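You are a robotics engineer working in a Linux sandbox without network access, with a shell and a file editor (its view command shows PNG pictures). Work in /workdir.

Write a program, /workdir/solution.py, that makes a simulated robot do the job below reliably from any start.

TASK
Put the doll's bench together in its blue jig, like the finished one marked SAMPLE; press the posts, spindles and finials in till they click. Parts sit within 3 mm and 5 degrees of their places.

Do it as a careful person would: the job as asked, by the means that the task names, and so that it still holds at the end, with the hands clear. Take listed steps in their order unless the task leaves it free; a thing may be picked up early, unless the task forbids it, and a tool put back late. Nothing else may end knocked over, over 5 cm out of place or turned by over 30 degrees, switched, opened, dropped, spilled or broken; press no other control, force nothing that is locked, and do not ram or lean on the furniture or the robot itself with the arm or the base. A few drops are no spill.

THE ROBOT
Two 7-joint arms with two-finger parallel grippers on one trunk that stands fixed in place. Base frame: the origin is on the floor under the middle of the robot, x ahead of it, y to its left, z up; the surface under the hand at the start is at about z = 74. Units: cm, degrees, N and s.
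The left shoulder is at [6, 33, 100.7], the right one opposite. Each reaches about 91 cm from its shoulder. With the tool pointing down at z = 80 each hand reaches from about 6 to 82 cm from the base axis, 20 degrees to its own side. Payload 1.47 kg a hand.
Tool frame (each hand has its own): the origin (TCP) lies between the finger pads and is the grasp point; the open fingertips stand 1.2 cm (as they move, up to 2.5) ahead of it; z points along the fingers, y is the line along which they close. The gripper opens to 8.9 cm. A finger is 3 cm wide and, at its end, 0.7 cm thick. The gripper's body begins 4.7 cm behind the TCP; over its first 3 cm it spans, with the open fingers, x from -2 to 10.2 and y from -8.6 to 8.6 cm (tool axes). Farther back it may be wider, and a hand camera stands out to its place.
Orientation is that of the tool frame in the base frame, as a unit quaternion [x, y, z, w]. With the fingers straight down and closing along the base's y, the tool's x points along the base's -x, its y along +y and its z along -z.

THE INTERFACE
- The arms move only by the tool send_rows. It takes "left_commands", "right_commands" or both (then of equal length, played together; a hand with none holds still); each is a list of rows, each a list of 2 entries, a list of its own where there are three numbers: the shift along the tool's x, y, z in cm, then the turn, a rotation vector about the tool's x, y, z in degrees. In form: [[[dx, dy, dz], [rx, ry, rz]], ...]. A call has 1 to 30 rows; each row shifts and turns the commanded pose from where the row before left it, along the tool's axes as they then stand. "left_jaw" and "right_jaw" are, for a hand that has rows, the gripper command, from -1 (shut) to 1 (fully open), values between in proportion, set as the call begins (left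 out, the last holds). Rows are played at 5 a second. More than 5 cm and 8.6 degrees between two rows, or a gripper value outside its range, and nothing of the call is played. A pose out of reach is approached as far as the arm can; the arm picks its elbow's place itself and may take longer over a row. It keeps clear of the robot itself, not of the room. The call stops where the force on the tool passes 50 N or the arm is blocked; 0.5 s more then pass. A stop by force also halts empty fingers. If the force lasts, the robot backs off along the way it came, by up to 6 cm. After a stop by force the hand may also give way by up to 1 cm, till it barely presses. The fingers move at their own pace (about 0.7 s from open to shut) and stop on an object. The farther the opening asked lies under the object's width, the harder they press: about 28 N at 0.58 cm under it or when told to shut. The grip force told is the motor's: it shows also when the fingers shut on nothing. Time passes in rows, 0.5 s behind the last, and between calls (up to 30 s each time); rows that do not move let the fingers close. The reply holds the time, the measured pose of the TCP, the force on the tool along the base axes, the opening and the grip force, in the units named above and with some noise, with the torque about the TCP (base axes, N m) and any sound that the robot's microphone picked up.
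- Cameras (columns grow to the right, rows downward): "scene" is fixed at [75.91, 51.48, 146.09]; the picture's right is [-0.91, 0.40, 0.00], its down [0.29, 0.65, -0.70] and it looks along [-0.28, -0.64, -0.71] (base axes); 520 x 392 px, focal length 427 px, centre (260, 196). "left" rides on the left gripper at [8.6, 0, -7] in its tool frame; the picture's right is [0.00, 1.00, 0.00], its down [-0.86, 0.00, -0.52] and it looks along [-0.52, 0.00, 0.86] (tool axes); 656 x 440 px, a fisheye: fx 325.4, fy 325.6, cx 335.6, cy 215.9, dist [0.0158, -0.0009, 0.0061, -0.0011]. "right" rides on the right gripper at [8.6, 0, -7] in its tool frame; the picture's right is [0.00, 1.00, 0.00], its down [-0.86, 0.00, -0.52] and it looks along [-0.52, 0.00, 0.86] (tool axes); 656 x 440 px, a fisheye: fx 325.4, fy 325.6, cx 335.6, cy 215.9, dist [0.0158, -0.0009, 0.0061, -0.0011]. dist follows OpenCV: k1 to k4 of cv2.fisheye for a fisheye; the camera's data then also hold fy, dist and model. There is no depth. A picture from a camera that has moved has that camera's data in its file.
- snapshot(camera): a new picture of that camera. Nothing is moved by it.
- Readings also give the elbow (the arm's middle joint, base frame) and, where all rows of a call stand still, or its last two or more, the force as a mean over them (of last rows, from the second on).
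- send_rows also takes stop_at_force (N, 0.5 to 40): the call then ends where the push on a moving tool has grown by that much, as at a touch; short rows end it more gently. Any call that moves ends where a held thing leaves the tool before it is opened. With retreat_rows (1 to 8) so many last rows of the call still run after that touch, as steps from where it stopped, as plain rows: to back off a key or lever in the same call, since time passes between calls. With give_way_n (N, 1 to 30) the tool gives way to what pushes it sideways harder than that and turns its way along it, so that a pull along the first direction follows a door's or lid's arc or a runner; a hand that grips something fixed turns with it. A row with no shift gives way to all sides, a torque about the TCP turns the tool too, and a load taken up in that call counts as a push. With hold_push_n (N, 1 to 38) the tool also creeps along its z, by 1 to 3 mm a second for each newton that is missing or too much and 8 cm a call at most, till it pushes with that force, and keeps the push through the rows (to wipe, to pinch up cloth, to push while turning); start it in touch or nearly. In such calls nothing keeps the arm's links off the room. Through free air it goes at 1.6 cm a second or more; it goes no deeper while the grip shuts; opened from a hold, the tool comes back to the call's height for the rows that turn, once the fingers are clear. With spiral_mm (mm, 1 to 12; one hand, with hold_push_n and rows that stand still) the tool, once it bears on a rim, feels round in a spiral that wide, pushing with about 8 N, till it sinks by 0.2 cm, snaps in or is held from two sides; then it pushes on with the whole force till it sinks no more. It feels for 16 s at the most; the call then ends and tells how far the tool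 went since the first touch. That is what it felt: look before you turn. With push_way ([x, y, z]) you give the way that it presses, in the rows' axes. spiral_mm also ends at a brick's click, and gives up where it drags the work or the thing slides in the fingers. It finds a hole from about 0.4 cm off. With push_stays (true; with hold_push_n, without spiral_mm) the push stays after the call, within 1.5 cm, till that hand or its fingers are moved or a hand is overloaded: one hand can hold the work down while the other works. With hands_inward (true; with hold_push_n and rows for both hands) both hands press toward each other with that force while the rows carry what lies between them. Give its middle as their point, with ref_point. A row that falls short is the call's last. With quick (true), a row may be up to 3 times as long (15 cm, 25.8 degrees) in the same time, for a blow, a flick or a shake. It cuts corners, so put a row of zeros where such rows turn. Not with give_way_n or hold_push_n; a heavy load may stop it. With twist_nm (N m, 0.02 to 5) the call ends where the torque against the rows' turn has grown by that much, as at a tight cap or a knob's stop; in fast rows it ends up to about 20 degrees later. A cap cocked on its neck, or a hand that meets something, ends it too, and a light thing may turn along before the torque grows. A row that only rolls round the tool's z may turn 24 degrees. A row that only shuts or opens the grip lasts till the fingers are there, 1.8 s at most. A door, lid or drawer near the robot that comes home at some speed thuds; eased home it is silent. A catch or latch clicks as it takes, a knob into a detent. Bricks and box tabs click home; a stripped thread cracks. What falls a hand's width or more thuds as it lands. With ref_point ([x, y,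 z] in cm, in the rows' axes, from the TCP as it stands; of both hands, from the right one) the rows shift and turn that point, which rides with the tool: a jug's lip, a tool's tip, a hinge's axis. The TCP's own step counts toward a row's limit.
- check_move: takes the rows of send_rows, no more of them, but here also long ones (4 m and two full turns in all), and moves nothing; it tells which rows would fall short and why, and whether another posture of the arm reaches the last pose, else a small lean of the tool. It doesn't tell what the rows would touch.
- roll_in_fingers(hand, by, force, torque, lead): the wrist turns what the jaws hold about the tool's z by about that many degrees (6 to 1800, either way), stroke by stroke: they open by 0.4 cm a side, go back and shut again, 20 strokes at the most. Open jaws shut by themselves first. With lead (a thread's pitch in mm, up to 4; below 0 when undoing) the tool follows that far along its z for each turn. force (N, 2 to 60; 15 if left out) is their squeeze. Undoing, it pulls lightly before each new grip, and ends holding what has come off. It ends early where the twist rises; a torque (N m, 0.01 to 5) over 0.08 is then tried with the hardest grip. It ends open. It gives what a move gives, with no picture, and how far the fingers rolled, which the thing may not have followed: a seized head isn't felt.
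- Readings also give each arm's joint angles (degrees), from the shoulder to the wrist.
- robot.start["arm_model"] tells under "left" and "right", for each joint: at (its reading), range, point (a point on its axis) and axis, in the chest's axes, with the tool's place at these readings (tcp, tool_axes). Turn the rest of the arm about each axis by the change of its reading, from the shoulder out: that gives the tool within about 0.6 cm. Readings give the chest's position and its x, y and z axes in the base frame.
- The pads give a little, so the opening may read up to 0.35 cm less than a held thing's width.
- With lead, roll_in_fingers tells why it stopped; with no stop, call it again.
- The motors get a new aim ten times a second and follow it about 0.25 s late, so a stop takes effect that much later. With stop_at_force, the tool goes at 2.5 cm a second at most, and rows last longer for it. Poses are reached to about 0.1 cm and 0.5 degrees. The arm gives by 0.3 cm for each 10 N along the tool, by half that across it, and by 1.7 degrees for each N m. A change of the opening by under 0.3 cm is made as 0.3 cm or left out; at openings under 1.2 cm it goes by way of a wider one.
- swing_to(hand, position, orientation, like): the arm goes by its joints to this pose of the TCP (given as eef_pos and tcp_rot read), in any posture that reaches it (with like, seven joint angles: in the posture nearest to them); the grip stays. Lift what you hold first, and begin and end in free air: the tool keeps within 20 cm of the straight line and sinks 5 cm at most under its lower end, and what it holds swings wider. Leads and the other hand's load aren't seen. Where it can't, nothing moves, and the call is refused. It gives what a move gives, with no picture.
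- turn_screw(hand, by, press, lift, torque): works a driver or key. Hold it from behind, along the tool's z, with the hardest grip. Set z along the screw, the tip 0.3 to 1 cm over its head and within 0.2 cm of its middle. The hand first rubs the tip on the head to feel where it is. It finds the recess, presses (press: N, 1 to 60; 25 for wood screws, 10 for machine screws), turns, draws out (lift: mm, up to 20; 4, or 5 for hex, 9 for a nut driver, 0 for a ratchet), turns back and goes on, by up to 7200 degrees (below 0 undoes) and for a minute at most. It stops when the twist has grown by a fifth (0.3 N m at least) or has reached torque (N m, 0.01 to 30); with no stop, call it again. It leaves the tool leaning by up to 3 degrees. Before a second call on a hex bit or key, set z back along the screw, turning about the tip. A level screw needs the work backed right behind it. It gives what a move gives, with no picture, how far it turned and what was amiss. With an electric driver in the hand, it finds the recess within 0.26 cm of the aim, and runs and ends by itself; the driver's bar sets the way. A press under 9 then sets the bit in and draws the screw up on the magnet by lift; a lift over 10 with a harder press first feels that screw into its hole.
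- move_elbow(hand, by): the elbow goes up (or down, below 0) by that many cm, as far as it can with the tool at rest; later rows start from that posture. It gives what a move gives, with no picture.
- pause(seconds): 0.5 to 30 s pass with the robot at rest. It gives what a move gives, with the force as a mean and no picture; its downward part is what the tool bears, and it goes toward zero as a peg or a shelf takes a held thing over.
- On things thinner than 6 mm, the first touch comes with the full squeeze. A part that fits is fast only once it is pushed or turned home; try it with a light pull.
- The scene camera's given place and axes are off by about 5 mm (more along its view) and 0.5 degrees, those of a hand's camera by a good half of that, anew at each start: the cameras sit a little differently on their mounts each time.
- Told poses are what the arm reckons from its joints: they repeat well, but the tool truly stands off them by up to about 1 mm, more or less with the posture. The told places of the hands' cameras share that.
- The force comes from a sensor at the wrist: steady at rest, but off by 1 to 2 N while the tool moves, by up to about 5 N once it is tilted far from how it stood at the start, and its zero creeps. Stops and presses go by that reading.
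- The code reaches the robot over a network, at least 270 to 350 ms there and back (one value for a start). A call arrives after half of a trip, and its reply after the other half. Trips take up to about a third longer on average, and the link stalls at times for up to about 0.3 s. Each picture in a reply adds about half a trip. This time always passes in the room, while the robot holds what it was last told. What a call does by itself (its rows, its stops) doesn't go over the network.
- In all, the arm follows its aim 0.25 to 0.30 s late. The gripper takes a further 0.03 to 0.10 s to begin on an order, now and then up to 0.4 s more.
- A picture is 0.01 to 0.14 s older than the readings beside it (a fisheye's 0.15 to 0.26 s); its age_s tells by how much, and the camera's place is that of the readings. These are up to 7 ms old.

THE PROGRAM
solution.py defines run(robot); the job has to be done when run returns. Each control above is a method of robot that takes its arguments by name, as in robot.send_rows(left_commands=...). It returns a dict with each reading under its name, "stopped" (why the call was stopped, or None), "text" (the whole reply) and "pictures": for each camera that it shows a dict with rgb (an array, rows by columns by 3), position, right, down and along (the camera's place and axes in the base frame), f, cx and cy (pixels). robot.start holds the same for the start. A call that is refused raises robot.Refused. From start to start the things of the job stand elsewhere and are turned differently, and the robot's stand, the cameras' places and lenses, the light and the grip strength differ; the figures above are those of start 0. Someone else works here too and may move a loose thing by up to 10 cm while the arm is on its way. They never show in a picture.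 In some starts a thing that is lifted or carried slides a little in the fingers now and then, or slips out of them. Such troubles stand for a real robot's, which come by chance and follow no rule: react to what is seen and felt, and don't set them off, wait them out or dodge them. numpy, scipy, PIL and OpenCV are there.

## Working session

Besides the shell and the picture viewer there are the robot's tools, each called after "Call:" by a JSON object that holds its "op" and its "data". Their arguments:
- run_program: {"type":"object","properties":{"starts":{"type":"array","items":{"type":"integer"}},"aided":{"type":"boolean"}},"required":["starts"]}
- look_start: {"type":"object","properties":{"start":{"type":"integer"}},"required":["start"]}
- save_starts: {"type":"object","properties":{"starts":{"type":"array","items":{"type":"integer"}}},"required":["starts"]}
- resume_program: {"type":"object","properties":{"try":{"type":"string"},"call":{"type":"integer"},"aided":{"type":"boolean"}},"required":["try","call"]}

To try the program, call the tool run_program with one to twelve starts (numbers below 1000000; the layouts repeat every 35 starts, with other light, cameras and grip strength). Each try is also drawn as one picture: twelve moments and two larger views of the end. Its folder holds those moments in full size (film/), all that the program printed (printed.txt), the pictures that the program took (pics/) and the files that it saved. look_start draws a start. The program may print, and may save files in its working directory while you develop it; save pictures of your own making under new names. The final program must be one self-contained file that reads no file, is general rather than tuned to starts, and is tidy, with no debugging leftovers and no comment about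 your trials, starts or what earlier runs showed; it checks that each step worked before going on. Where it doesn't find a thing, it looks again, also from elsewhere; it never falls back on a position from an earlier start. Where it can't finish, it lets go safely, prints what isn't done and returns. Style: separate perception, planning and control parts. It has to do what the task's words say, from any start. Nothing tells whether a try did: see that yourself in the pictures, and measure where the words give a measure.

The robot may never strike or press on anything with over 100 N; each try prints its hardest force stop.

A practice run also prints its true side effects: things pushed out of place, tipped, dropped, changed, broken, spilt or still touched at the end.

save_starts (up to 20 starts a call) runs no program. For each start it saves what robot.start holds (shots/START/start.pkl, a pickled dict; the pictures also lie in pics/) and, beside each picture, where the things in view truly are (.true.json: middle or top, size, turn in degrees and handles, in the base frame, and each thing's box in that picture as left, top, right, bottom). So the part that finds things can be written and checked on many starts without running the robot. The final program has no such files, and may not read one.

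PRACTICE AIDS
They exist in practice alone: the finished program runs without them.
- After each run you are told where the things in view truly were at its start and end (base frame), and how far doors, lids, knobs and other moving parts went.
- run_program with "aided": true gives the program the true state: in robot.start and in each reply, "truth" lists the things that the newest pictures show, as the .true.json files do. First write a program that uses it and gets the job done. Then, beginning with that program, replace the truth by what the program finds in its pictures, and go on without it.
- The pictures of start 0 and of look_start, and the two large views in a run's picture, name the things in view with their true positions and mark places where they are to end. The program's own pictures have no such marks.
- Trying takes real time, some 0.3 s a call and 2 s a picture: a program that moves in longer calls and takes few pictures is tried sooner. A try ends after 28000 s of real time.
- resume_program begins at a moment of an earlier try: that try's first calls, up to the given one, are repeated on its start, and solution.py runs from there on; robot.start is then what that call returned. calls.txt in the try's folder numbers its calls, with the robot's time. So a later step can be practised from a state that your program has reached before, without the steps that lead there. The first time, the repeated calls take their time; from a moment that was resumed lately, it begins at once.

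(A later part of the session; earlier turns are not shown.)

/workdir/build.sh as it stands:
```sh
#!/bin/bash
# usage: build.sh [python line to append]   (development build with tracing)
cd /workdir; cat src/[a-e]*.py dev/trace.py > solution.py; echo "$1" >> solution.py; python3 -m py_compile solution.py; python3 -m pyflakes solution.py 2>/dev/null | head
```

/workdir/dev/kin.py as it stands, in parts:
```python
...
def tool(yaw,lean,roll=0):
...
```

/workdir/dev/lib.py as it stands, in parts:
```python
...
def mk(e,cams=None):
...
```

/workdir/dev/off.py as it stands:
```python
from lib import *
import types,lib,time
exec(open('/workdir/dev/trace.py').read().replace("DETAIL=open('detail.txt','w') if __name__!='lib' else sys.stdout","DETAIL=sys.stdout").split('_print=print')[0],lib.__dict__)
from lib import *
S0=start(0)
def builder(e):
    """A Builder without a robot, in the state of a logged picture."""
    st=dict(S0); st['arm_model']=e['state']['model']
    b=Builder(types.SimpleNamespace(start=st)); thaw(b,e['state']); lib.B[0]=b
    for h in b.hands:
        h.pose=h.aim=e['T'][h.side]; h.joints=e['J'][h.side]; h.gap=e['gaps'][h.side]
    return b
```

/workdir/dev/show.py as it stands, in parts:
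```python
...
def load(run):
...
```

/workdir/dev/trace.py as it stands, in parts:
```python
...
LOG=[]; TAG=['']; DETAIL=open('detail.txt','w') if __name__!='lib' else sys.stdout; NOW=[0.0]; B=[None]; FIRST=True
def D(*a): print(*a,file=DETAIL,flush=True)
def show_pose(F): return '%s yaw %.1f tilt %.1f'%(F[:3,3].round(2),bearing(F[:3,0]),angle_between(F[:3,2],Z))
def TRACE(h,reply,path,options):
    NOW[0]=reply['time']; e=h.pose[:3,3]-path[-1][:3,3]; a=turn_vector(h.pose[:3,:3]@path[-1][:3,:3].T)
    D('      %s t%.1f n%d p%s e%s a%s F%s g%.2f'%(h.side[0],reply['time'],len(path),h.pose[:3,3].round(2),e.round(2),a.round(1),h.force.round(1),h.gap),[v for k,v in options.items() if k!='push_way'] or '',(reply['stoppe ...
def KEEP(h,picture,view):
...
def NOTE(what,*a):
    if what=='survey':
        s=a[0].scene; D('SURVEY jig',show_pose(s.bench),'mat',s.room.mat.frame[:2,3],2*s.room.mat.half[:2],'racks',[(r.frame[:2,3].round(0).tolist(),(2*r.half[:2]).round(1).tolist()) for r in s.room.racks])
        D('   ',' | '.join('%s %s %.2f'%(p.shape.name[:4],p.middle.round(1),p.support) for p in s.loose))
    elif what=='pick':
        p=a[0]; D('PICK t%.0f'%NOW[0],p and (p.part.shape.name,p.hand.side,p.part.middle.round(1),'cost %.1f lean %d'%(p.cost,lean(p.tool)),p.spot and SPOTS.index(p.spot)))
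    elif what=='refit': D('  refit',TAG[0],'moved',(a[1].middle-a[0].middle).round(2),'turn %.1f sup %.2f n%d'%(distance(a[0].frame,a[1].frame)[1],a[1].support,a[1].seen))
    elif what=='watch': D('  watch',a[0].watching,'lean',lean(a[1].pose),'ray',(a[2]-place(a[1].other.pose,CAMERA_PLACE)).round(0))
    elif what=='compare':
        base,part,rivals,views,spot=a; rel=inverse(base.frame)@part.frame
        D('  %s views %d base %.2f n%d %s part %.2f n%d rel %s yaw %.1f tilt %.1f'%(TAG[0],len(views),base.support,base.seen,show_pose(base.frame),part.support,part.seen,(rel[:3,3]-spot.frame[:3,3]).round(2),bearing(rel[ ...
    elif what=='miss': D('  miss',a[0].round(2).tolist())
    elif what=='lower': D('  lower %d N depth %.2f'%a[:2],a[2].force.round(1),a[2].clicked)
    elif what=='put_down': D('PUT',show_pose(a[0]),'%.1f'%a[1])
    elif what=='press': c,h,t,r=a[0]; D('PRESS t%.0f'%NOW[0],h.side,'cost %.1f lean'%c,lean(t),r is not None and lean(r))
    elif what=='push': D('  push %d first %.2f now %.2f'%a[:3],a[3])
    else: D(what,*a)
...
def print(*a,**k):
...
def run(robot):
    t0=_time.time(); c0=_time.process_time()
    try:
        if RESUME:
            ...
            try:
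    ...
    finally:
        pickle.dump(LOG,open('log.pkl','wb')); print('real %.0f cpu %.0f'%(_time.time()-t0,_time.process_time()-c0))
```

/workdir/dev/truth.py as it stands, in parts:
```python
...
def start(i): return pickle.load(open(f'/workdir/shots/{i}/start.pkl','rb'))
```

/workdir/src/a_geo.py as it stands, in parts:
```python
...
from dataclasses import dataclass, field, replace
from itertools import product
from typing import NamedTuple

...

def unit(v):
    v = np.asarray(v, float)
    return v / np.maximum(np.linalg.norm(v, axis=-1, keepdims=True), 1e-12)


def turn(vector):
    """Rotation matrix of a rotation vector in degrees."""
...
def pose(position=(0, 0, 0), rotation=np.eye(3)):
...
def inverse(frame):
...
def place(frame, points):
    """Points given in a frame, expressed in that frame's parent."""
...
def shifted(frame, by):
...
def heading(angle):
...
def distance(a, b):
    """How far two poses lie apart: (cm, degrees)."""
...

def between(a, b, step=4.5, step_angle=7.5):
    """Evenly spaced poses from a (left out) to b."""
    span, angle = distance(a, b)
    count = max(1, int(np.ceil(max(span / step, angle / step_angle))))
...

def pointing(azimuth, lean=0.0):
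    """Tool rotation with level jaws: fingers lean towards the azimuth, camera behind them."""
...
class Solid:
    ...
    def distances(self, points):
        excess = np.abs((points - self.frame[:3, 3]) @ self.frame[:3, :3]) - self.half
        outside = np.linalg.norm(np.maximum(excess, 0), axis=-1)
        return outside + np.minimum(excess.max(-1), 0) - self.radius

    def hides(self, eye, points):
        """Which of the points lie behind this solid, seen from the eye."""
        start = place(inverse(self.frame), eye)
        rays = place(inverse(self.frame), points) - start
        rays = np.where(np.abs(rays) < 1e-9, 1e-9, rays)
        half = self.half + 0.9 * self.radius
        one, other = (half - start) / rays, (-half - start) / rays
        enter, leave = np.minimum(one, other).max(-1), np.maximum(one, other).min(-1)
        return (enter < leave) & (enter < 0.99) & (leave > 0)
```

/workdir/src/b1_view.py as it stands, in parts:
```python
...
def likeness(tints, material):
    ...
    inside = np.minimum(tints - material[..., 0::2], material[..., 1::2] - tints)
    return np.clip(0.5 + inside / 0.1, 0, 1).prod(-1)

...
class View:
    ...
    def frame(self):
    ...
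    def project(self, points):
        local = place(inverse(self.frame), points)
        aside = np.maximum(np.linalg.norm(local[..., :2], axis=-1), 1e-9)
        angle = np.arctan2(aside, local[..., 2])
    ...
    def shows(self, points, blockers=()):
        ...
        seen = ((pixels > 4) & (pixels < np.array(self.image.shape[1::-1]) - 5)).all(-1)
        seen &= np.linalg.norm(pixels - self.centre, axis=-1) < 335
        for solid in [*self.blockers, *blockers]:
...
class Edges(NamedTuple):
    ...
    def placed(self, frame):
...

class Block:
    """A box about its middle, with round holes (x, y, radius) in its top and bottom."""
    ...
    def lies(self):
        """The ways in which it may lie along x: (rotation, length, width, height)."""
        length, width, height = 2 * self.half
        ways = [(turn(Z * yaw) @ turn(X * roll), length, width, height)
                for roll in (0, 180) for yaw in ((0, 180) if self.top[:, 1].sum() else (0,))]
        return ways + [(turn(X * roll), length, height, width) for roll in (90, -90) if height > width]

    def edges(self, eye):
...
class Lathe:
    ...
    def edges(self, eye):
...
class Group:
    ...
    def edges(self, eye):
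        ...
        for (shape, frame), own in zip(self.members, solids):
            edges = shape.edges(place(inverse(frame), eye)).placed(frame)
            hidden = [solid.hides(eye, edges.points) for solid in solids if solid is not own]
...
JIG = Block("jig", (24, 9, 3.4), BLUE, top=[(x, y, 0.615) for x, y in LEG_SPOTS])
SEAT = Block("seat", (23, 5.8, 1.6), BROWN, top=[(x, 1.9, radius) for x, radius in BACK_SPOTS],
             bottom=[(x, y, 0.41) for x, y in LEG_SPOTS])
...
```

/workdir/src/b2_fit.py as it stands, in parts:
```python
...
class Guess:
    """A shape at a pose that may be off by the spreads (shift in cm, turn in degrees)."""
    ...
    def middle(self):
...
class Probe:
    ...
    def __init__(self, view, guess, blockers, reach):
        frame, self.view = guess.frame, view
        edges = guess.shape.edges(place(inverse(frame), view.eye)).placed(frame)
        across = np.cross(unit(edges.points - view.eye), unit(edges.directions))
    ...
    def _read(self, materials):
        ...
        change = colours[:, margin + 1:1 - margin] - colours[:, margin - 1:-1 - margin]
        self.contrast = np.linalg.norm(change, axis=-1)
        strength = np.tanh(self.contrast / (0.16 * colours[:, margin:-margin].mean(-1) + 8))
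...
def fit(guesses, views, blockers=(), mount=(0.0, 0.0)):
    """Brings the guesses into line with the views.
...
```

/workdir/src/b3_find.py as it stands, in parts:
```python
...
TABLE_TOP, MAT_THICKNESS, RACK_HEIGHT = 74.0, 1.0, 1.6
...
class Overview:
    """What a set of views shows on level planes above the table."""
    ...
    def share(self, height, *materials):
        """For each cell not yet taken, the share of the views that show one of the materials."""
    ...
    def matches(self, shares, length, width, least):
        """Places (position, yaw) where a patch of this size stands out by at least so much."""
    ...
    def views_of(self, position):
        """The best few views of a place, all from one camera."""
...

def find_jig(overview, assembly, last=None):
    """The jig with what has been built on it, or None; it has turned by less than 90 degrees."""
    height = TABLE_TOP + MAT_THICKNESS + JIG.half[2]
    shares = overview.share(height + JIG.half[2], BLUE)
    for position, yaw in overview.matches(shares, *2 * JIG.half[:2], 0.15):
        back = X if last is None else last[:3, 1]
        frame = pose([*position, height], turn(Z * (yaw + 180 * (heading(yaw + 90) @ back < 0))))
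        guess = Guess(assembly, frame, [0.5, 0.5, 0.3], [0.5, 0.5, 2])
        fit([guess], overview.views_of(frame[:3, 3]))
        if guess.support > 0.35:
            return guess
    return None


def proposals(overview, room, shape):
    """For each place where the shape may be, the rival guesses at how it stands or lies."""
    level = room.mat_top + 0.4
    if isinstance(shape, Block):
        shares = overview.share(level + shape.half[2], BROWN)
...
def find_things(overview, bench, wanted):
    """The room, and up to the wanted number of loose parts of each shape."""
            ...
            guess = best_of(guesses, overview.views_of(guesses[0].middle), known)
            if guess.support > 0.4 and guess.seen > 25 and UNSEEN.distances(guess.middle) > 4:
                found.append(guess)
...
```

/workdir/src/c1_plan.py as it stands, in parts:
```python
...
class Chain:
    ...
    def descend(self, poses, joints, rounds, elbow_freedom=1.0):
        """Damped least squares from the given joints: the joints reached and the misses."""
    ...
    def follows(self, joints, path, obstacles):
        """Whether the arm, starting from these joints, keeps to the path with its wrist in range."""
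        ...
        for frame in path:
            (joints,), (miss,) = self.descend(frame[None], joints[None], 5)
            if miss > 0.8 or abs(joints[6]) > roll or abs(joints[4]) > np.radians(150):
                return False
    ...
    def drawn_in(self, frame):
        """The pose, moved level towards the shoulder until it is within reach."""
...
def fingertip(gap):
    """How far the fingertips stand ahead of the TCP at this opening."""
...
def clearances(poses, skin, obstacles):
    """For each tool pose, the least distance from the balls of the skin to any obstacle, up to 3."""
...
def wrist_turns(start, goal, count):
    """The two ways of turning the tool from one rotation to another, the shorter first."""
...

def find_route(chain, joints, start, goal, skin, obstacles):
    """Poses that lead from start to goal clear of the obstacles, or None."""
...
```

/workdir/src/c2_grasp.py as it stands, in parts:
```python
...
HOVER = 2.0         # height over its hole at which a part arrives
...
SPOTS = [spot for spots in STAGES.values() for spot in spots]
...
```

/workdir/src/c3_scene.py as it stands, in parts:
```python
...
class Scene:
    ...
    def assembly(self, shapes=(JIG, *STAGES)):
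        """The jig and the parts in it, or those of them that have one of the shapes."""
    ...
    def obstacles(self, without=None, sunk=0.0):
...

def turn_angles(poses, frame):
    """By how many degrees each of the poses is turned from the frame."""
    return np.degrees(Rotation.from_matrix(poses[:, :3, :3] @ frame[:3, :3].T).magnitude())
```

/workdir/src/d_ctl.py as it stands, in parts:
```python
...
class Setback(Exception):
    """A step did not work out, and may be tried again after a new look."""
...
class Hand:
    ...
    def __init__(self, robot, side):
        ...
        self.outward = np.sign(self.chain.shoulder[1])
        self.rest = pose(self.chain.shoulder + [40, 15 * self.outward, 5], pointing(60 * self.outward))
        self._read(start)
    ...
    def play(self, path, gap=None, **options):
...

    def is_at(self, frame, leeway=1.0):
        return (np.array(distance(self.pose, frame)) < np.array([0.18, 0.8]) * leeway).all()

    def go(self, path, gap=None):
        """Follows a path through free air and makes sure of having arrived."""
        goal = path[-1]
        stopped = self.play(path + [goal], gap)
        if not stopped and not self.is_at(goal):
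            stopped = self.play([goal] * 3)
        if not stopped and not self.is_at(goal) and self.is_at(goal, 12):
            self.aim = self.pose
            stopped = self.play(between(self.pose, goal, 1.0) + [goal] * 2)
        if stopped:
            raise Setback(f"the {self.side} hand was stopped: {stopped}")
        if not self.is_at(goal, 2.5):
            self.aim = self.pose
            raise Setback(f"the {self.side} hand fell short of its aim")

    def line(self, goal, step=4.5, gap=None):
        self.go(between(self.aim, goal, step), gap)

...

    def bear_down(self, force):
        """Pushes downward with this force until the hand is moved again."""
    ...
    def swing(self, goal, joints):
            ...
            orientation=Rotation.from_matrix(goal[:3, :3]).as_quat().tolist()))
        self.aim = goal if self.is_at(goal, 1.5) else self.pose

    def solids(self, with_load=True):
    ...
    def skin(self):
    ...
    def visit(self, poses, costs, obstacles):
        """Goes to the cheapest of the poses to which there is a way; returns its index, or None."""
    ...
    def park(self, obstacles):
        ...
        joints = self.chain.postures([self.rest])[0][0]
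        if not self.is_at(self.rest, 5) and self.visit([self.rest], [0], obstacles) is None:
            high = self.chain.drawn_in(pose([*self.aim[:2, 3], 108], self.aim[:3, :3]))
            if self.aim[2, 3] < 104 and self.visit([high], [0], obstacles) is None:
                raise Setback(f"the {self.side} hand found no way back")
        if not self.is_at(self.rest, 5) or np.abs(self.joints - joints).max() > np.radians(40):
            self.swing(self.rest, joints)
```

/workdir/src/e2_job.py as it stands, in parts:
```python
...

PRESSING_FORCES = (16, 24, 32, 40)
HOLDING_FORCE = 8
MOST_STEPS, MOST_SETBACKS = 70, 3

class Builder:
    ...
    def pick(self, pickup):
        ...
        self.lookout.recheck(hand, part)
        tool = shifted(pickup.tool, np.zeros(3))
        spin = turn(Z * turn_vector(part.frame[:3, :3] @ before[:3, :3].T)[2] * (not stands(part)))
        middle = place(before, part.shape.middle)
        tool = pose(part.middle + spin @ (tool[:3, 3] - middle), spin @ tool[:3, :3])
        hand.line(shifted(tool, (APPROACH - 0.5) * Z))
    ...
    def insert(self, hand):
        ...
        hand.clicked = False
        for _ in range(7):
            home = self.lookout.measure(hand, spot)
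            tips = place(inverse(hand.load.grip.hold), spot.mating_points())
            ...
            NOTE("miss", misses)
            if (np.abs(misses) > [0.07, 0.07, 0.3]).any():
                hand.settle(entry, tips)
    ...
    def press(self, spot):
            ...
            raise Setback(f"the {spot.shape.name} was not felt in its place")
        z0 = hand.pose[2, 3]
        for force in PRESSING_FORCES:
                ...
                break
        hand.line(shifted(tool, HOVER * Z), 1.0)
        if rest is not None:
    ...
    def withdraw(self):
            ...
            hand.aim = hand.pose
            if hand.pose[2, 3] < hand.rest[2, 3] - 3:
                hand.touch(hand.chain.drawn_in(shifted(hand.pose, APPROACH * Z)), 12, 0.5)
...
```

```bash
cd /workdir && python3 - <<'E'
p='src/c1_plan.py'; s=open(p).read()
s=s.replace('''            (joints,), (miss,) = self.descend(frame[None], joints[None], 5)
            if miss''','''            (joints,), (miss,) = self.descend(frame[None], joints[None], 4)
            if miss > 0.3:
                (joints,), (miss,) = self.descend(frame[None], joints[None], 16)
            if miss''')
a=s.index('def find_route')
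s=s[:a]+'''def routes(chain, start, goal):
    """Paths from start to goal: straight, then over the top, then backing out and in as well."""
    count = int(distance(start, goal)[0] / 4) + 1
    turns = list(wrist_turns(start[:3, :3], goal[:3, :3], count))
    for backs, rotations in product(((0, 0), (12, 0), (0, 12), (12, 12)), turns):
        out, into = (shifted(end, -back * end[:3, 2] * [1, 1, 0]) for end, back in zip((start, goal), backs))
        if any(back and end[2, 2] < -0.9 for end, back in zip((start, goal), backs)):
            continue
        top = max(start[2, 3], goal[2, 3])
        for first, last in [(start[2, 3], goal[2, 3])] + [(top + up,) * 2 for up in (0, 3, 6, 10, 15, 21)]:
            line = np.linspace([*out[:2, 3], first], [*into[:2, 3], last], len(rotations))
            path = [start]
            for corner in [out, *(chain.drawn_in(pose(*p)) for p in zip(line, rotations)), into, goal]:
                if max(distance(path[-1], corner)) > 1e-3:
                    path += between(path[-1], corner)
            yield path


def find_route(chain, joints, start, goal, skin, obstacles):
    """Poses that lead from start to goal clear of the obstacles, or None."""
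    ends = clearances([start, goal], skin, obstacles)
    for path in routes(chain, start, goal) if ends[1] > 0 else ():
        fine = np.array([start] + [p for a, b in zip(path, path[1:]) for p in between(a, b, 1.5, 4)])
        moved = np.transpose([np.linalg.norm(fine[:, :3, 3] - end[:3, 3], axis=1)
                              + turn_angles(fine, end) / 10 for end in (start, goal)])
        wanted = np.minimum((ends - 0.15 + 0.12 * np.maximum(moved - 4, 0)).min(1), 2.0)
        if (clearances(fine, skin, obstacles) >= wanted).all() and chain.follows(joints, path[1:], obstacles):
            return path[1:]
    return None
'''
open(p,'w').write(s)

p='src/c3_scene.py'; s=open(p).read()
a=s.index('\n\ndef turn_angles'); ta=s[a:]; s=s[:a]
open(p,'w').write(s)
p='src/a_geo.py'; s=open(p).read()
s=s.replace('''

def between(a, b''',ta+'''

def between(a, b''',1).replace('magnitude())\n\n\n\ndef','magnitude())\n\n\ndef')
open(p,'w').write(s)

p='src/b3_find.py'; s=open(p).read()
a=s.index('def find_jig'); b=s.index('def proposals')
s=s[:a]+'''def find_jig(overview, assembly, last=None):
    """The jig with what has been built on it, or None; it has turned by less than 90 degrees."""
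    height = TABLE_TOP + MAT_THICKNESS + JIG.half[2] if last is None else last[2, 3]
    back, frames = (X, []) if last is None else (last[:3, 1], [last])
    for shape, own in assembly.members:
        if shape in (JIG, SEAT):
            shares = overview.share(height + own[2, 3] + shape.half[2], shape.material)
            for position, yaw in list(overview.matches(shares, *2 * shape.half[:2], 0.15))[:3]:
                frames.append(pose([*position, height], turn(Z * (yaw + 180 * (heading(yaw + 90) @ back < 0)))))
    guesses = [Guess(assembly, frame, [0.5, 0.5, 0.3], [0.5, 0.5, 2]) for frame in frames]
    for guess in guesses:
        fit([guess], overview.views_of(guess.middle))
        if guess.support > 0.7:
            break
    return max((guess for guess in guesses if guess.support > 0.4), key=lambda guess: guess.evidence, default=None)


'''+s[b:]
s=s.replace("if guess.support > 0.4 and guess.seen > 25","if guess.support > 0.45 and guess.seen > 25")
open(p,'w').write(s)

p='src/d_ctl.py'; s=open(p).read()
s=s.replace("[40, 15 * self.outward, 5], pointing(60 * self.outward))","[50, 22 * self.outward, 0], pointing(150 * self.outward))")
a=s.index('    def is_at'); b=s.index('    def line(')
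s=s[:a]+'''    def is_at(self, frame, leeway=1.0):
        return (np.array(distance(self.pose, frame)) < np.array([0.35, 1.3]) * leeway).all()

    def go(self, path):
        """Follows a path through free air and makes sure of having arrived."""
        goal = path[-1]
        stopped = self.play(path + [goal])
        if not stopped and not self.is_at(goal):
            stopped = self.play([goal] * 3)
        if not stopped and not self.is_at(goal) and self.is_at(goal, 6):
            self.aim = self.pose
            stopped = self.play(between(self.pose, goal, 1.0) + [goal] * 2)
        if stopped:
            raise Setback(f"the {self.side} hand was stopped: {stopped}")
        if not self.is_at(goal, 1.5):
            self.aim = self.pose
            raise Setback(f"the {self.side} hand fell short of its aim")

'''+s[b:]
s=s.replace('''    def line(self, goal, step=4.5, gap=None):
        self.go(between(self.aim, goal, step), gap)''','''    def line(self, goal, step=4.5):
        self.go(between(self.aim, goal, step))''')
s=s.replace('''    def bear_down(''','''    def push(self, most):
        """Pushes straight down by steps, till something clicks or the force has grown by so much."""
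        tip = fingertip(0) * Z
        spot, unloaded = place(self.pose, tip), self.force[2]
        for _ in range(16):
            drift = (place(self.pose, tip) - spot) * [1, 1, 0]
            goal = shifted(self.aim, -0.45 * Z - np.clip(0.7 * drift, -0.15, 0.15))
            stopped = self.play(between(self.aim, goal, 0.25) + [goal] * 2)
            NOTE("push", self.force - Z * unloaded, place(self.pose, tip) - spot, self.clicked)
            if stopped or self.clicked or self.force[2] - unloaded > most or self.pose[2, 3] < spot[2] - 1:
                break

    def bear_down(''')
s=s.replace("or self.pose[2, 3] < spot[2] - 1:","or place(self.pose, tip)[2] < spot[2] - 0.9:")
s=s.replace("self.aim = goal if self.is_at(goal, 1.5) else self.pose","self.aim = goal if self.is_at(goal) else self.pose")
s=s.replace('''        if not self.is_at(self.rest, 5) and self.visit([self.rest], [0], obstacles) is None:
            high = self.chain.drawn_in(pose([*self.aim[:2, 3], 108], self.aim[:3, :3]))
            if self.aim[2, 3] < 104 and self.visit([high], [0], obstacles) is None:
                raise Setback(f"the {self.side} hand found no way back")
        if not self.is_at(self.rest, 5) or''','''        if not self.is_at(self.rest, 3) and self.visit([self.rest], [0], obstacles) is None:
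            aside = [self.chain.drawn_in(pose(self.rest[:3, 3] + [x, 0, 6], self.aim[:3, :3])) for x in (0, -12)]
            if self.visit(aside, [0, 1], obstacles) is None:
                raise Setback(f"the {self.side} hand found no way back")
        if not self.is_at(self.rest, 3) or''')
s=s.replace("(reply['stopped']","(reply['stopped']")
open(p,'w').write(s)

p='src/e2_job.py'; s=open(p).read()
a=s.index('        z0 = hand.pose[2, 3]'); b=s.index('        hand.line(shifted(tool, HOVER * Z), 1.0)')
s=s[:a]+'        hand.push(PRESSING_FORCE)\n'+s[b:]
s=s.replace('''PRESSING_FORCES = (16, 24, 32, 40)
HOLDING_FORCE = 8
''','''PRESSING_FORCE, HOLDING_FORCE = 38, 8
''')
s=s.replace("if (np.abs(misses) > [0.07, 0.07, 0.3]).any():","if (np.abs(misses) > np.array([0.06, 0.06, 0.3]) + 0.015 * attempt).any():").replace("        for _ in range(7):\n            home","        for attempt in range(7):\n            home")
s=s.replace("        tool = shifted(pickup.tool, np.zeros(3))\n","").replace("(tool[:3, 3] - middle), spin @ tool[:3, :3])","(pickup.tool[:3, 3] - middle), spin @ pickup.tool[:3, :3])")
s=s.replace('''            if hand.pose[2, 3] < hand.rest[2, 3] - 3:''','''            if self.scene.room and hand.pose[2, 3] < hand.rest[2, 3] - 1:''')
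open(p,'w').write(s)
p='dev/trace.py'; s=open(p).read()
s=s.replace("D('  push %d first %.2f now %.2f'%a[:3],a[3])","D('  push',a[0].round(1),a[1].round(2),a[2])").replace("(reply['stopped'] or '')[:60]","(reply['stopped'] or '').replace('the force on the tool changed by as much as was asked','F').replace('the commanded pose now lies on the ','')[11:130]")
s=s.replace("""        pickle.dump(LOG,open('log.pkl','wb')); print('real %.0f cpu %.0f'%(_time.time()-t0,_time.process_time()-c0))""","""        pickle.dump(LOG,open('log.pkl','wb')); print('real %.0f cpu %.0f from %s'%(_time.time()-t0,_time.process_time()-c0,_time.strftime('%H:%M',_time.gmtime(t0))))""")
open(p,'w').write(s)
E
sed -n 60,80p src/a_geo.py; cd dev; python3 - <<'E'
from off import *
L=load('21_18'); b=builder(L[42]); l,r=b.hands
t=time.time(); p=find_route(r.chain,r.joints,r.pose,r.rest,r.skin(),b.scene.obstacles()+l.solids()); print(p and len(p),time.time()-t)
print([(k,e['tag']) for k,e in enumerate(L)][78:])
b=builder(L[82]); cams={h.side:h.camera for h in b.hands}; V=[mk(e,cams) for e in L[82:94]]
import cProfile,pstats
pr=cProfile.Profile(); pr.enable()
o=Overview(V); j=find_jig(o,b.scene.assembly(),b.scene.bench); print(show_pose(j.frame),j.support)
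wanted=Counter(s.shape for s in SPOTS if s not in b.scene.placed); room,loose=find_things(o,j,wanted); print([(p.shape.name,p.middle.round(1),round(p.support,2)) for p in loose])
j=find_jig(Overview(V),b.scene.assembly(),shifted(b.scene.bench,[3,7,0])); print(show_pose(j.frame),j.support)
pr.disable(); pstats.Stats(pr).sort_stats('cumtime').print_stats(16)
E
```

```text
def bearing(vector):
    return np.degrees(np.arctan2(vector[1], vector[0]))


def angle_between(a, b):
    return np.degrees(np.arccos(np.clip(unit(a) @ unit(b), -1, 1)))


def turn_onto(a, b):
    """The smallest rotation that takes direction a to direction b."""
    axis = np.cross(a, b)
    if np.linalg.norm(axis) < 1e-9:
        axis = np.cross(a, X if abs(unit(a)[0]) < 0.9 else Y)
    return turn(unit(axis) * angle_between(a, b))


def axes_from(y, z):
    """Rotation whose second and third columns are y and z."""
    z = unit(z)
    y = unit(y - (y @ z) * z)
32 1.0530643463134766
[(78, 'measure'), (79, 'measure'), (80, 'judge'), (81, 'judge'), (82, 'survey'), (83, 'survey'), (84, 'survey'), (85, 'survey'), (86, 'survey'), (87, 'survey'), (88, 'survey'), (89, 'survey'), (90, 'survey'), (91, 'survey'), (92, 'survey'), (93, 'survey')]
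[65.57  0.27 76.69] yaw -85.1 tilt 0.1 0.935672514619883
[('crest rail', array([42.9, -7.2, 75.4]), np.float64(0.97)), ('post', array([68. , 25. , 79.6]), np.float64(0.94)), ('spindle', array([ 68. , -19.7,  79.6]), np.float64(0.91)), ('spindle', array([ 68. , -28.6,  79.6]), np.float64(0.9)), ('spindle', array([ 68. , -33. ,  79.6]), np.float64(0.87)), ('spindle', array([ 68. , -24.2,  79.6]), np.float64(0.87)), ('spindle', array([ 68. , -15.4,  79.6]), np.float64(0.86)), ('finial', array([ 58.3, -16.6,  75.8]), np.float64(0.96)), ('finial', array([ 49.3, -31.3,  75.7]), np.float64(0.93))]
[65.57  0.27 76.69] yaw -85.1 tilt 0.1 0.9327485380116959
         4674664 function calls (4674595 primitive calls) in 19.817 seconds

   Ordered by: cumulative time
   List reduced from 397 to 16 due to restriction <16>

   ncalls  tottime  percall  cumtime  percall filename:lineno(function)
        1    0.006    0.006   12.077   12.077 /workdir/src/b3_find.py:186(find_things)
       30    0.125    0.004   11.793    0.393 /workdir/src/b2_fit.py:129(fit)
      720    0.103    0.000   10.047    0.014 /workdir/src/b2_fit.py:52(__init__)
        2    0.004    0.002    7.739    3.870 /workdir/src/b3_find.py:144(find_jig)
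       16    0.006    0.000    6.756    0.422 /workdir/src/b3_find.py:34(share)
        9    0.001    0.000    6.710    0.746 /workdir/src/b3_find.py:129(best_of)
       30    0.056    0.002    6.268    0.209 /workdir/src/b2_fit.py:106(search)
     1008    2.161    0.002    5.827    0.006 /workdir/src/b1_view.py:163(edges)
       16    0.058    0.004    5.530    0.346 /workdir/src/b3_find.py:22(layer)
       13    0.001    0.000    4.073    0.313 /workdir/src/b3_find.py:161(proposals)
       96    0.047    0.000    4.010    0.042 /workdir/src/b1_view.py:199(edges)
     1140    0.130    0.000    3.694    0.003 /workdir/src/b1_view.py:60(shows)
    19764    1.036    0.000    3.488    0.000 /workdir/src/a_geo.py:125(hides)
   118191    3.129    0.000    3.129    0.000 {method 'reduce' of 'numpy.ufunc' objects}
     2754    1.004    0.000    2.669    0.001 /workdir/src/b1_view.py:53(project)
    14495    0.098    0.000    2.388    0.000 {built-in method builtins.sum}
```

```bash
cd /workdir && python3 - <<'E'
p='src/a_geo.py'; s=open(p).read()
s=s.replace('''def unit(v):
    v = np.asarray(v, float)
    return v / np.maximum(np.linalg.norm(v, axis=-1, keepdims=True), 1e-12)
''','''def length(v):
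    return np.sqrt(np.einsum("...i,...i", v, v))


def largest(v):
    """The largest of the three components."""
    return np.maximum(np.maximum(v[..., 0], v[..., 1]), v[..., 2])


def unit(v):
    v = np.asarray(v, float)
    return v / np.maximum(length(v), 1e-12)[..., None]
''')
s=s.replace('''        outside = np.linalg.norm(np.maximum(excess, 0), axis=-1)
        return outside + np.minimum(excess.max(-1), 0) - self.radius''','''        return length(np.maximum(excess, 0)) + np.minimum(largest(excess), 0) - self.radius''')
s=s.replace('''        start = place(inverse(self.frame), eye)
        rays = place(inverse(self.frame), points) - start
''','''        start, rays = (eye - self.frame[:3, 3]) @ self.frame[:3, :3], (points - eye) @ self.frame[:3, :3]
''')
s=s.replace("enter, leave = np.minimum(one, other).max(-1), np.maximum(one, other).min(-1)","enter, leave = largest(np.minimum(one, other)), -largest(-np.maximum(one, other))")
s=s.replace("from itertools import product\n","from functools import lru_cache\nfrom itertools import product\n")
open(p,'w').write(s)
p='src/b1_view.py'; s=open(p).read()
s=s.replace("    return np.clip(0.5 + inside / 0.1, 0, 1).prod(-1)","    fits = np.clip(0.5 + inside / 0.1, 0, 1)\n    return fits[..., 0] * fits[..., 1]")
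s=s.replace("np.maximum(np.linalg.norm(local[..., :2], axis=-1), 1e-9)","np.maximum(length(local[..., :2]), 1e-9)").replace("np.linalg.norm(pixels - self.centre, axis=-1) < 335","length(pixels - self.centre) < 335")
s=s.replace("edges = shape.edges(place(inverse(frame), eye)).placed(frame)","edges = edges_of(shape, frame, eye)")
s=s.replace('''class Block:''','''@lru_cache(maxsize=400)
def edges_from(shape, eye):
    return shape.edges(np.array(eye))


def edges_of(shape, frame, eye):
    """The edges of a shape in this frame that show from about where the eye is."""
    return edges_from(shape, tuple(np.round(2 * place(inverse(frame), eye)) / 2 + 0.01)).placed(frame)


class Block:''')
s=s.replace("length, width, height = 2 * self.half","span, width, height = 2 * self.half").replace("turn(X * roll), length, width, height)","turn(X * roll), span, width, height)").replace("(turn(X * roll), length, height, width)","(turn(X * roll), span, height, width)")
open(p,'w').write(s)
p='src/b2_fit.py'; s=open(p).read()
s=s.replace("edges = guess.shape.edges(place(inverse(frame), view.eye)).placed(frame)","edges = edges_of(guess.shape, frame, view.eye)")
s=s.replace("self.contrast = np.linalg.norm(change, axis=-1)","self.contrast = length(change)")
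open(p,'w').write(s)
import re,glob
for p in glob.glob('src/*.py'):
    s=open(p).read()
    s=re.sub(r'(?<![\w.])length\(','norm(',s)
    open(p,'w').write(s)
E
grep -n 'norm(' src/a_geo.py | head -4; cd dev; python3 - <<'E'
from off import *
L=load('21_18')
b=builder(L[82]); cams={h.side:h.camera for h in b.hands}; V=[mk(e,cams) for e in L[82:94]]
t=time.time()
o=Overview(V); j=find_jig(o,b.scene.assembly(),b.scene.bench); print(show_pose(j.frame),j.support)
wanted=Counter(s.shape for s in SPOTS if s not in b.scene.placed); room,loose=find_things(o,j,wanted); print([(p.shape.name,p.middle.round(1),round(p.support,2)) for p in loose]); print(time.time()-t)
E
cd ..; ./build.sh
```

```text
25:def norm(v):
36:    return v / np.maximum(norm(v), 1e-12)[..., None]
82:    if np.linalg.norm(axis) < 1e-9:
96:    return (np.linalg.norm(a[:3, 3] - b[:3, 3]),
[65.57  0.27 76.69] yaw -85.1 tilt 0.1 0.9336585365853659
[('crest rail', array([42.9, -7.2, 75.4]), np.float64(0.97)), ('post', array([68. , 25. , 79.6]), np.float64(0.95)), ('spindle', array([ 68. , -19.7,  79.6]), np.float64(0.91)), ('spindle', array([ 68. , -28.6,  79.6]), np.float64(0.9)), ('spindle', array([ 68. , -33. ,  79.6]), np.float64(0.87)), ('spindle', array([ 68. , -24.2,  79.6]), np.float64(0.86)), ('spindle', array([ 68. , -15.3,  79.6]), np.float64(0.85)), ('finial', array([ 58.3, -16.6,  75.8]), np.float64(0.97)), ('finial', array([ 49.3, -31.3,  75.8]), np.float64(0.92))]
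8.798637628555298
```

Call:
{"op": "run_program", "data": {"starts": [5,29,33]}}

```text
start 5: the program ran to its end; ended at 1414 s after 575 calls; force stops 0; side effects: none; picture: runs/023_start5/film.png
truly, at the start (base frame, cm): blue leg jig middle [63.7, 5.8, 76.7], turned -88.0 degrees; doll bench leg middle [55.0, 34.2, 79.4], turned -90.0 degrees; doll bench leg middle [55.0, 29.8, 79.4], turned -90.0 degrees; doll bench leg middle [55.0, 25.4, 79.4], turned -90.0 degrees; doll bench leg middle [55.0, 21.0, 79.4], turned -90.0 degrees; doll bench seat middle [48.7, 7.0, 75.8], turned 65.0 degrees; crest rail middle [78.9, 9.3, 76.3], turned -70.0 degrees; pale back spindle middle [68.0, -15.5, 79.6], turned -90.0 degrees; pale back spindle middle [68.0, -19.9, 79.6], turned -90.0 degrees; pale back spindle middle [68.0, -24.3, 79.6], turned -90.0 degrees; pale back spindle middle [68.0, -28.7, 79.6], turned -90.0 degrees; pale back spindle middle [68.0, -33.1, 79.6], turned -90.0 degrees; thick back post middle [68.0, 31.0, 79.6], turned -90.0 degrees; thick back post middle [68.0, 25.0, 79.6], turned -90.0 degrees; acorn finial middle [43.1, -13.2, 74.7], turned -175.0 degrees; acorn finial middle [50.2, -27.7, 75.7], turned 38.0 degrees
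truly, at the end (base frame, cm): blue leg jig middle [63.7, 5.8, 76.7], turned -88.0 degrees; doll bench leg middle [62.2, -2.3, 79.8], turned 60.0 degrees; doll bench leg middle [65.2, 13.8, 79.8], turned -25.0 degrees; doll bench leg middle [65.8, -2.2, 79.8], turned 3.0 degrees; doll bench seat middle [63.7, 5.8, 84.0], turned -88.0 degrees; crest rail middle [65.6, 5.9, 93.1], turned -88.0 degrees; pale back spindle middle [65.9, -0.8, 88.2], turned -104.0 degrees; pale back spindle middle [65.7, 2.5, 88.2], turned -103.0 degrees; pale back spindle middle [65.4, 12.4, 88.2], turned -116.0 degrees; pale back spindle middle [65.5, 9.1, 88.2], turned -119.0 degrees; pale back spindle middle [65.6, 5.8, 88.2], turned -101.0 degrees; thick back post middle [65.3, 15.8, 88.2], turned -87.0 degrees; thick back post middle [66.0, -4.2, 88.2], turned -164.0 degrees; acorn finial middle [65.2, 15.9, 95.1], turned -167.0 degrees; acorn finial middle [65.9, -4.1, 95.1], turned -68.0 degrees
t858 #98 Setback: the left hand was stopped: stopped in row 3 (left hand): the held thing left the tool; the commanded pose is now the measured one
t1414 #153 The bench is put together.
t1414 #153 real 2260 cpu 141 from 06:57

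start 29: the program ran to its end; ended at 1068 s after 459 calls; force stops 0; side effects: settle stick4 is still touched; picture: runs/023_start29/film.png
truly, at the start (base frame, cm): blue leg jig middle [62.5, 2.0, 76.7], turned -90.0 degrees; doll bench leg middle [55.0, 34.2, 79.4], turned -90.0 degrees; doll bench leg middle [55.0, 29.8, 79.4], turned -90.0 degrees; doll bench leg middle [55.0, 25.4, 79.4], turned -90.0 degrees; doll bench leg middle [55.0, 21.0, 79.4], turned -90.0 degrees; doll bench seat middle [52.6, -6.2, 75.8], turned -89.0 degrees; crest rail middle [76.1, 14.1, 76.3], turned -80.0 degrees; pale back spindle middle [68.0, -15.5, 79.6], turned -90.0 degrees; pale back spindle middle [68.0, -19.9, 79.6], turned -90.0 degrees; pale back spindle middle [68.0, -24.3, 79.6], turned -90.0 degrees; pale back spindle middle [68.0, -28.7, 79.6], turned -90.0 degrees; pale back spindle middle [68.0, -33.1, 79.6], turned -90.0 degrees; thick back post middle [68.0, 31.0, 79.6], turned -90.0 degrees; thick back post middle [68.0, 25.0, 79.6], turned -90.0 degrees; acorn finial middle [42.9, 8.9, 74.7], turned -174.0 degrees; acorn finial middle [74.5, -21.6, 75.7], turned 60.0 degrees
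truly, at the end (base frame, cm): blue leg jig middle [63.5, 2.0, 76.7], turned -95.0 degrees; doll bench leg middle [65.9, 9.9, 79.8], turned -18.0 degrees; doll bench leg middle [64.6, -6.1, 79.8], turned 161.0 degrees; doll bench seat middle [63.5, 2.0, 84.0], turned -95.0 degrees; crest rail middle [76.1, 14.1, 76.3], turned -80.0 degrees; pale back spindle middle [68.0, -15.5, 79.6], turned -90.0 degrees; pale back spindle middle [64.8, -4.7, 88.2], turned -110.0 degrees; pale back spindle middle [65.9, 8.4, 88.2], turned -118.0 degrees; pale back spindle middle [65.6, 5.1, 88.2], turned -108.0 degrees; pale back spindle middle [57.1, -54.3, 96.1], turned 30.0 degrees; thick back post middle [66.2, 11.8, 88.2], turned -95.0 degrees; thick back post middle [64.6, -8.1, 88.2], turned -170.0 degrees; acorn finial middle [42.9, 8.9, 74.7], turned -174.0 degrees; acorn finial middle [74.5, -21.6, 75.7], turned 60.0 degrees
t719 #87 Setback: the bench is no longer where it was seen
t974 #127 Setback: the spindle can't be made out in the fingers
t1051 #141 Setback: the spindle can't be made out in the fingers
t1058 #141 Setback: no free place was found for the spindle
t1068 #141 Not done: spindle not in place, spindle not in place, crest rail not in place, finial not in place, finial not in place
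t1068 #141 real 1662 cpu 113 from 06:57

start 33: the program ran to its end; ended at 1015 s after 425 calls; force stops 0; side effects: none; picture: runs/023_start33/film.png
truly, at the start (base frame, cm): blue leg jig middle [62.5, 12.0, 76.7], turned -90.0 degrees; doll bench leg middle [55.0, 44.2, 79.4], turned -90.0 degrees; doll bench leg middle [55.0, 39.8, 79.4], turned -90.0 degrees; doll bench leg middle [55.0, 35.4, 79.4], turned -90.0 degrees; doll bench leg middle [55.0, 31.0, 79.4], turned -90.0 degrees; doll bench seat middle [43.3, 11.7, 75.5], turned -173.0 degrees; crest rail middle [72.6, -7.8, 76.3], turned 86.0 degrees; pale back spindle middle [68.0, -5.5, 79.6], turned -90.0 degrees; pale back spindle middle [68.0, -9.9, 79.6], turned -90.0 degrees; pale back spindle middle [68.0, -14.3, 79.6], turned -90.0 degrees; pale back spindle middle [68.0, -18.7, 79.6], turned -90.0 degrees; pale back spindle middle [68.0, -23.1, 79.6], turned -90.0 degrees; thick back post middle [68.0, 41.0, 79.6], turned -90.0 degrees; thick back post middle [68.0, 35.0, 79.6], turned -90.0 degrees; acorn finial middle [44.2, -6.3, 74.7], turned -174.0 degrees; acorn finial middle [53.7, -5.0, 75.7], turned 177.0 degrees
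truly, at the end (base frame, cm): blue leg jig middle [62.5, 12.0, 76.7], turned -90.0 degrees; doll bench leg middle [64.3, 20.0, 79.8], turned -30.0 degrees; doll bench leg middle [64.3, 4.0, 79.8], turned -62.0 degrees; doll bench seat middle [62.5, 12.0, 84.0], turned -90.0 degrees; crest rail middle [72.6, -7.8, 76.3], turned 86.0 degrees; pale back spindle middle [64.4, 18.6, 88.2], turned -14.0 degrees; pale back spindle middle [64.4, 15.3, 88.2], turned -16.0 degrees; pale back spindle middle [68.0, -14.3, 79.6], turned -90.0 degrees; pale back spindle middle [68.0, -18.7, 79.6], turned -90.0 degrees; pale back spindle middle [64.4, 12.0, 88.4], turned -132.0 degrees; thick back post middle [64.4, 2.0, 88.2], turned -90.0 degrees; thick back post middle [64.5, 22.0, 88.2], turned -89.0 degrees; acorn finial middle [44.2, -6.3, 74.7], turned -174.0 degrees; acorn finial middle [53.7, -5.0, 75.7], turned 177.0 degrees
t257 #36 Setback: no leg was found within reach
t487 #71 Setback: the bench is no longer where it was seen
t1008 #126 Setback: the left hand was stopped: stopped in row 3 (left hand): the held thing left the tool; the commanded pose is now the measured one
t1015 #126 Not done: spindle not in place, spindle not in place, crest rail not in place, finial not in place, finial not in place, spindle not clicked in
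t1015 #126 real 1512 cpu 128 from 06:57
```

```bash
cd /workdir; cat > dev/sb.sh <<'E'
#!/bin/bash
# usage: sb.sh run_start [lines before]
grep -B${2:-9} '^>>>> Setback' /workdir/runs/$1/detail.txt | cut -c1-${3:-210}
E
chmod +x dev/sb.sh; for r in 023_start5 023_start29 023_start33; do echo == $r; dev/sb.sh $r 7; done
```

```text
== 023_start5
      picture 97 judge left
  judge views 2 base 0.86 n879 [63.72  5.86 76.74] yaw -88.1 tilt 0.1 part 0.68 n222 rel [ 0.   -0.    0.15] yaw 0.0 tilt 0.2 rival 0 ['0.68', '0.35']
STEP 28 t846.8
PRESS t847 left cost 0.9 lean 0 False
      r t854.2 n21 p[ 55.86 -55.17 100.74] e[-0.12 -0.18  0.04] a[ 0.1 -0.2  0. ] F[-0.3  0.   0. ] g2.24   
      l t856.3 n1 p[67.21 11.77 94.24] e[ 0.13 -0.07  0.01] a[-0.1 -0.2  0.2] F[-0.6 -1.5  1.5] g0.00 [-1.0]  
      l t857.9 n20 p[67.   10.95 94.67] e[ 1.37  5.   -2.64] a[-17.3  29.7  88.7] F[ 0.1 -0.5  0.4] g0.00  row 3 (left hand): the held thing left the tool; the commanded pose is now the measured one 
>>>> Setback: the left hand was stopped: stopped in row 3 (left hand): the held thing left the tool; the commanded pose is now the measured one
== 023_start29
      r t713.5 n18 p[64.79  4.55 95.79] e[ 0.3  -0.03 -0.05] a[-0.  -0.2 -0.1] F[-0.3 -0.2 -0.7] g0.84   
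      l t715.2 n1 p[ 56.14  55.01 100.91] e[0.14 0.02 0.23] a[ 0.   0.6 -0.1] F[ 0.   0.  -0.1] g8.89 [1.0]  
      l t719.2 n15 p[59.59 14.45 88.49] e[0.09 0.05 0.06] a[0.  0.6 0.1] F[ 1.3 -0.1  0.4] g8.89   
  watch True lean 25 ray [  7. -12. -14.]
      picture 85 measure right
      picture 86 measure left
  measure views 1 base 0.19 n133 [63.23  1.73 76.95] yaw -90.2 tilt 0.0 part 0.36 n146 rel [-0.14 -0.43  2.95] yaw 179.9 tilt 2.2 rival 1 ['0.32', '0.36']
>>>> Setback: the bench is no longer where it was seen
--
      r t966.3 n8 p[65.15 -1.88 94.38] e[0.07 0.03 0.08] a[-0.2  0.1 -0.1] F[-0.5  0.  -0.4] g0.84   
      r t968.8 n8 p[65.18 -1.99 94.42] e[ 0.09 -0.03  0.12] a[-0.2  0.1 -0.1] F[-0.2  0.1 -0.2] g0.84   
      r t971.3 n8 p[65.2  -1.89 94.4 ] e[0.14 0.   0.1 ] a[-0.2  0.1 -0.1] F[-0.2 -0.1 -0.1] g0.84   
      r t973.8 n8 p[65.15 -1.88 94.4 ] e[0.13 0.05 0.1 ] a[-0.2  0.1 -0.1] F[-0.3 -0.4 -0.4] g0.84   
      picture 125 measure right
      picture 126 measure left
  measure views 2 base 0.75 n778 [63.53  1.91 76.79] yaw -94.6 tilt 0.1 part 0.34 n195 rel [-0.19  0.01  1.4 ] yaw 179.4 tilt 0.1 rival 1 ['0.39', '0.34']
>>>> Setback: the spindle can't be made out in the fingers
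--
STEP 32 t1029.9
      r t1045.8 n25 p[65.07 -2.07 95.97] e[-0.01 -0.03  0.01] a[-0.  0. -0.] F[-0.2 -0.3 -0.3] g0.84   
      l t1050.9 n20 p[66.84  4.37 94.19] e[ 0.15 -0.02 -0.07] a[ 0.1  0.  -0.1] F[0.6 0.8 0.4] g8.89   
  watch True lean 15 ray [ -5. -17. -10.]
      picture 139 measure right
      picture 140 measure left
  measure views 2 base 0.76 n830 [63.49  1.88 76.74] yaw -94.6 tilt 0.2 part 0.40 n224 rel [ 0.39 -0.04  3.03] yaw -180.0 tilt 1.8 rival 1 ['0.40', '0.40']
>>>> Setback: the spindle can't be made out in the fingers
      l t1057.5 n20 p[ 56.12  55.02 100.64] e[ 0.12  0.03 -0.04] a[-0.1 -0.2  0.3] F[0.  0.6 0.3] g8.89   
>>>> Setback: no free place was found for the spindle
== 023_start33
  lower 3 N depth 2.93 [0.6 0.2 0.1] False
      l t255.5 n1 p[60.93  4.02 84.5 ] e[ 0.01 -0.2  -0.01] a[ 0.3  0.  -0.1] F[ 0.2 -0.1  0.2] g2.97 [-0.33588896232650356]  
      l t257.2 n4 p[60.97  4.03 88.01] e[ 0.05 -0.19  0.  ] a[ 0.3 -0.1 -0.1] F[ 0.  -0.2  0. ] g2.97   
      picture 34 judge left
      picture 35 judge right
  judge views 2 base 0.90 n282 [62.5  12.01 76.72] yaw -90.0 tilt 0.1 part 0.83 n175 rel [ 0.01 -0.01  0.05] yaw -0.0 tilt 0.1 rival 0 ['0.83', '0.31']
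STEP 5 t257.2
>>>> Setback: no leg was found within reach
--
  measure views 2 base 0.98 n121 [62.47 12.11 76.69] yaw -90.0 tilt 0.1 part 0.86 n300 rel [ 0.02 -0.15  3.07] yaw 0.5 tilt 0.4 rival 0 ['0.86', '0.86']
  miss [[0.21, 0.04, -1.67], [0.07, 0.01, -1.77]]
      l t484.5 n7 p[62.4  11.71 86.77] e[-0.11 -0.15  0.  ] a[-0.1  0.2  0.4] F[ 0.3 -0.2 -1.2] g5.79   
      l t486.9 n8 p[62.53 11.88 86.77] e[-0.1  -0.13  0.  ] a[-0.4 -0.   0.5] F[ 0.2 -0.2 -1.3] g5.79   
      picture 69 measure left
      picture 70 measure right
  measure views 1 base 0.00 n0 [62.47 12.11 76.69] yaw -90.0 tilt 0.0 part 0.86 n104 rel [-0.02  0.06  1.3 ] yaw 0.0 tilt 0.4 rival 1 ['0.86', '0.86']
>>>> Setback: the bench is no longer where it was seen
--
      picture 125 judge left
  judge views 2 base 0.78 n877 [62.54 12.05 76.73] yaw -89.9 tilt 0.1 part 0.90 n218 rel [ 0.02 -0.01  0.16] yaw -0.0 tilt 0.4 rival 0 ['0.90', '0.65']
STEP 30 t994.9
PRESS t995 left cost 0.4 lean 0 False
      r t1002.7 n24 p[ 55.7  -55.06 100.7 ] e[-0.29 -0.06 -0.01] a[-0.1  0.2 -0.3] F[0.6 0.2 0. ] g2.25   
      l t1006.5 n1 p[66.23 17.93 94.2 ] e[ 0.1  -0.03 -0.1 ] a[-0.1  0.6  0. ] F[-1.   0.2 -0.1] g0.69 [-1.0]  
      l t1007.9 n18 p[65.95 16.97 94.7 ] e[ 1.53  4.92 -2.61] a[-19.7  26.3  73.4] F[ 0.5  0.4 -0.2] g0.00  row 3 (left hand): the held thing left the tool; the commanded pose is now the measured one 
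>>>> Setback: the left hand was stopped: stopped in row 3 (left hand): the held thing left the tool; the commanded pose is now the measured one
```

```bash
cd /workdir/dev && grep -A1 SURVEY ../runs/023_start33/detail.txt | cut -c1-420; python3 show.py 23_29 "[125,126,139,140]" 2 1.0; cp ../view/m.png ../view/a.png; python3 show.py 23_33 "[67,68,69,70]" 2 1.0
```

```text
SURVEY jig [62.5  12.04 76.68] yaw -89.9 tilt 0.1 mat [64.25 12.55] [32.4 83.4] racks [([68.0, -14.0], [20.1, 3.0]), ([68.0, 38.0], [8.4, 2.7]), ([55.0, 37.0], [2.8, 5.3]), ([55.0, 32.0], [4.2, 2.7]), ([55.0, -13.0], [5.4, 2.4]), ([55.0, 42.0], [3.0, 2.7])]
    seat [43.3 11.7 75.6] 0.96 | cres [72.6 -7.8 76.4] 0.92 | leg [55.  35.4 79.5] 0.77 | leg [55.  31.  79.5] 0.74 | post [68.  35.  79.6] 0.96 | post [68.  41.  79.6] 0.89 | spin [ 68.  -14.3  79.6] 0.86 | spin [68.  -9.8 79.6] 0.82 | spin [ 68.  -23.1  79.6] 0.81 | spin [ 68.  -18.7  79.6] 0.80 | spin [68.  -5.5 79.6] 0.78 | fini [44.3 -6.2 74.7] 0.98 | fini [53.7 -5.  75.7] 0.79
--
SURVEY jig [62.5  11.97 76.76] yaw -90.1 tilt 0.1 mat [64.25 12.4 ] [83.1 32.4] racks [([68.0, -14.0], [20.1, 3.0]), ([55.0, 41.0], [10.0, 2.9]), ([68.0, 38.0], [8.4, 2.7]), ([55.0, 32.0], [5.7, 2.4]), ([55.0, -13.0], [5.4, 2.1])]
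    seat [43.3 11.7 75.6] 0.98 | cres [72.6 -7.7 76.3] 0.93 | leg [55.  39.8 79.5] 0.77 | leg [55.  44.2 79.5] 0.75 | post [68.  35.  79.7] 0.95 | post [68.  41.  79.6] 0.91 | spin [ 68.  -18.6  79.6] 0.85 | spin [ 68.  -23.1  79.6] 0.83 | spin [ 68.  -14.3  79.7] 0.83 | spin [68.  -9.8 79.6] 0.82 | spin [68.  -5.4 79.7] 0.76 | fini [44.3 -6.2 74.7] 0.98 | fini [53.7 -5.  75.7] 0.80
--
SURVEY jig [62.5  12.05 76.65] yaw -90.0 tilt 0.1 mat [64.25 12.55] [83.4 32.4] racks [([69.0, -12.0], [8.7, 3.3]), ([68.0, 38.0], [8.7, 2.7]), ([68.0, -20.0], [7.8, 3.0]), ([55.0, -13.0], [5.4, 2.4]), ([55.0, 38.0], [3.9, 2.7]), ([55.0, 34.0], [3.6, 2.7]), ([55.0, 43.0], [3.6, 2.7]), ([68.0, -5.0], [3.0, 2.7])]
    cres [72.6 -7.7 76.3] 0.95 | post [68.  41.  79.6] 0.83 | post [68.  35.  79.6] 0.81 | spin [ 68.  -18.6  79.6] 0.83 | spin [ 68.  -23.   79.6] 0.80 | spin [68.  -9.8 79.6] 0.80 | spin [68.  -5.4 79.6] 0.75 | spin [ 68.  -14.2  79.6] 0.74 | fini [44.2 -6.2 74.6] 1.00 | fini [53.7 -4.9 75.7] 0.86
```

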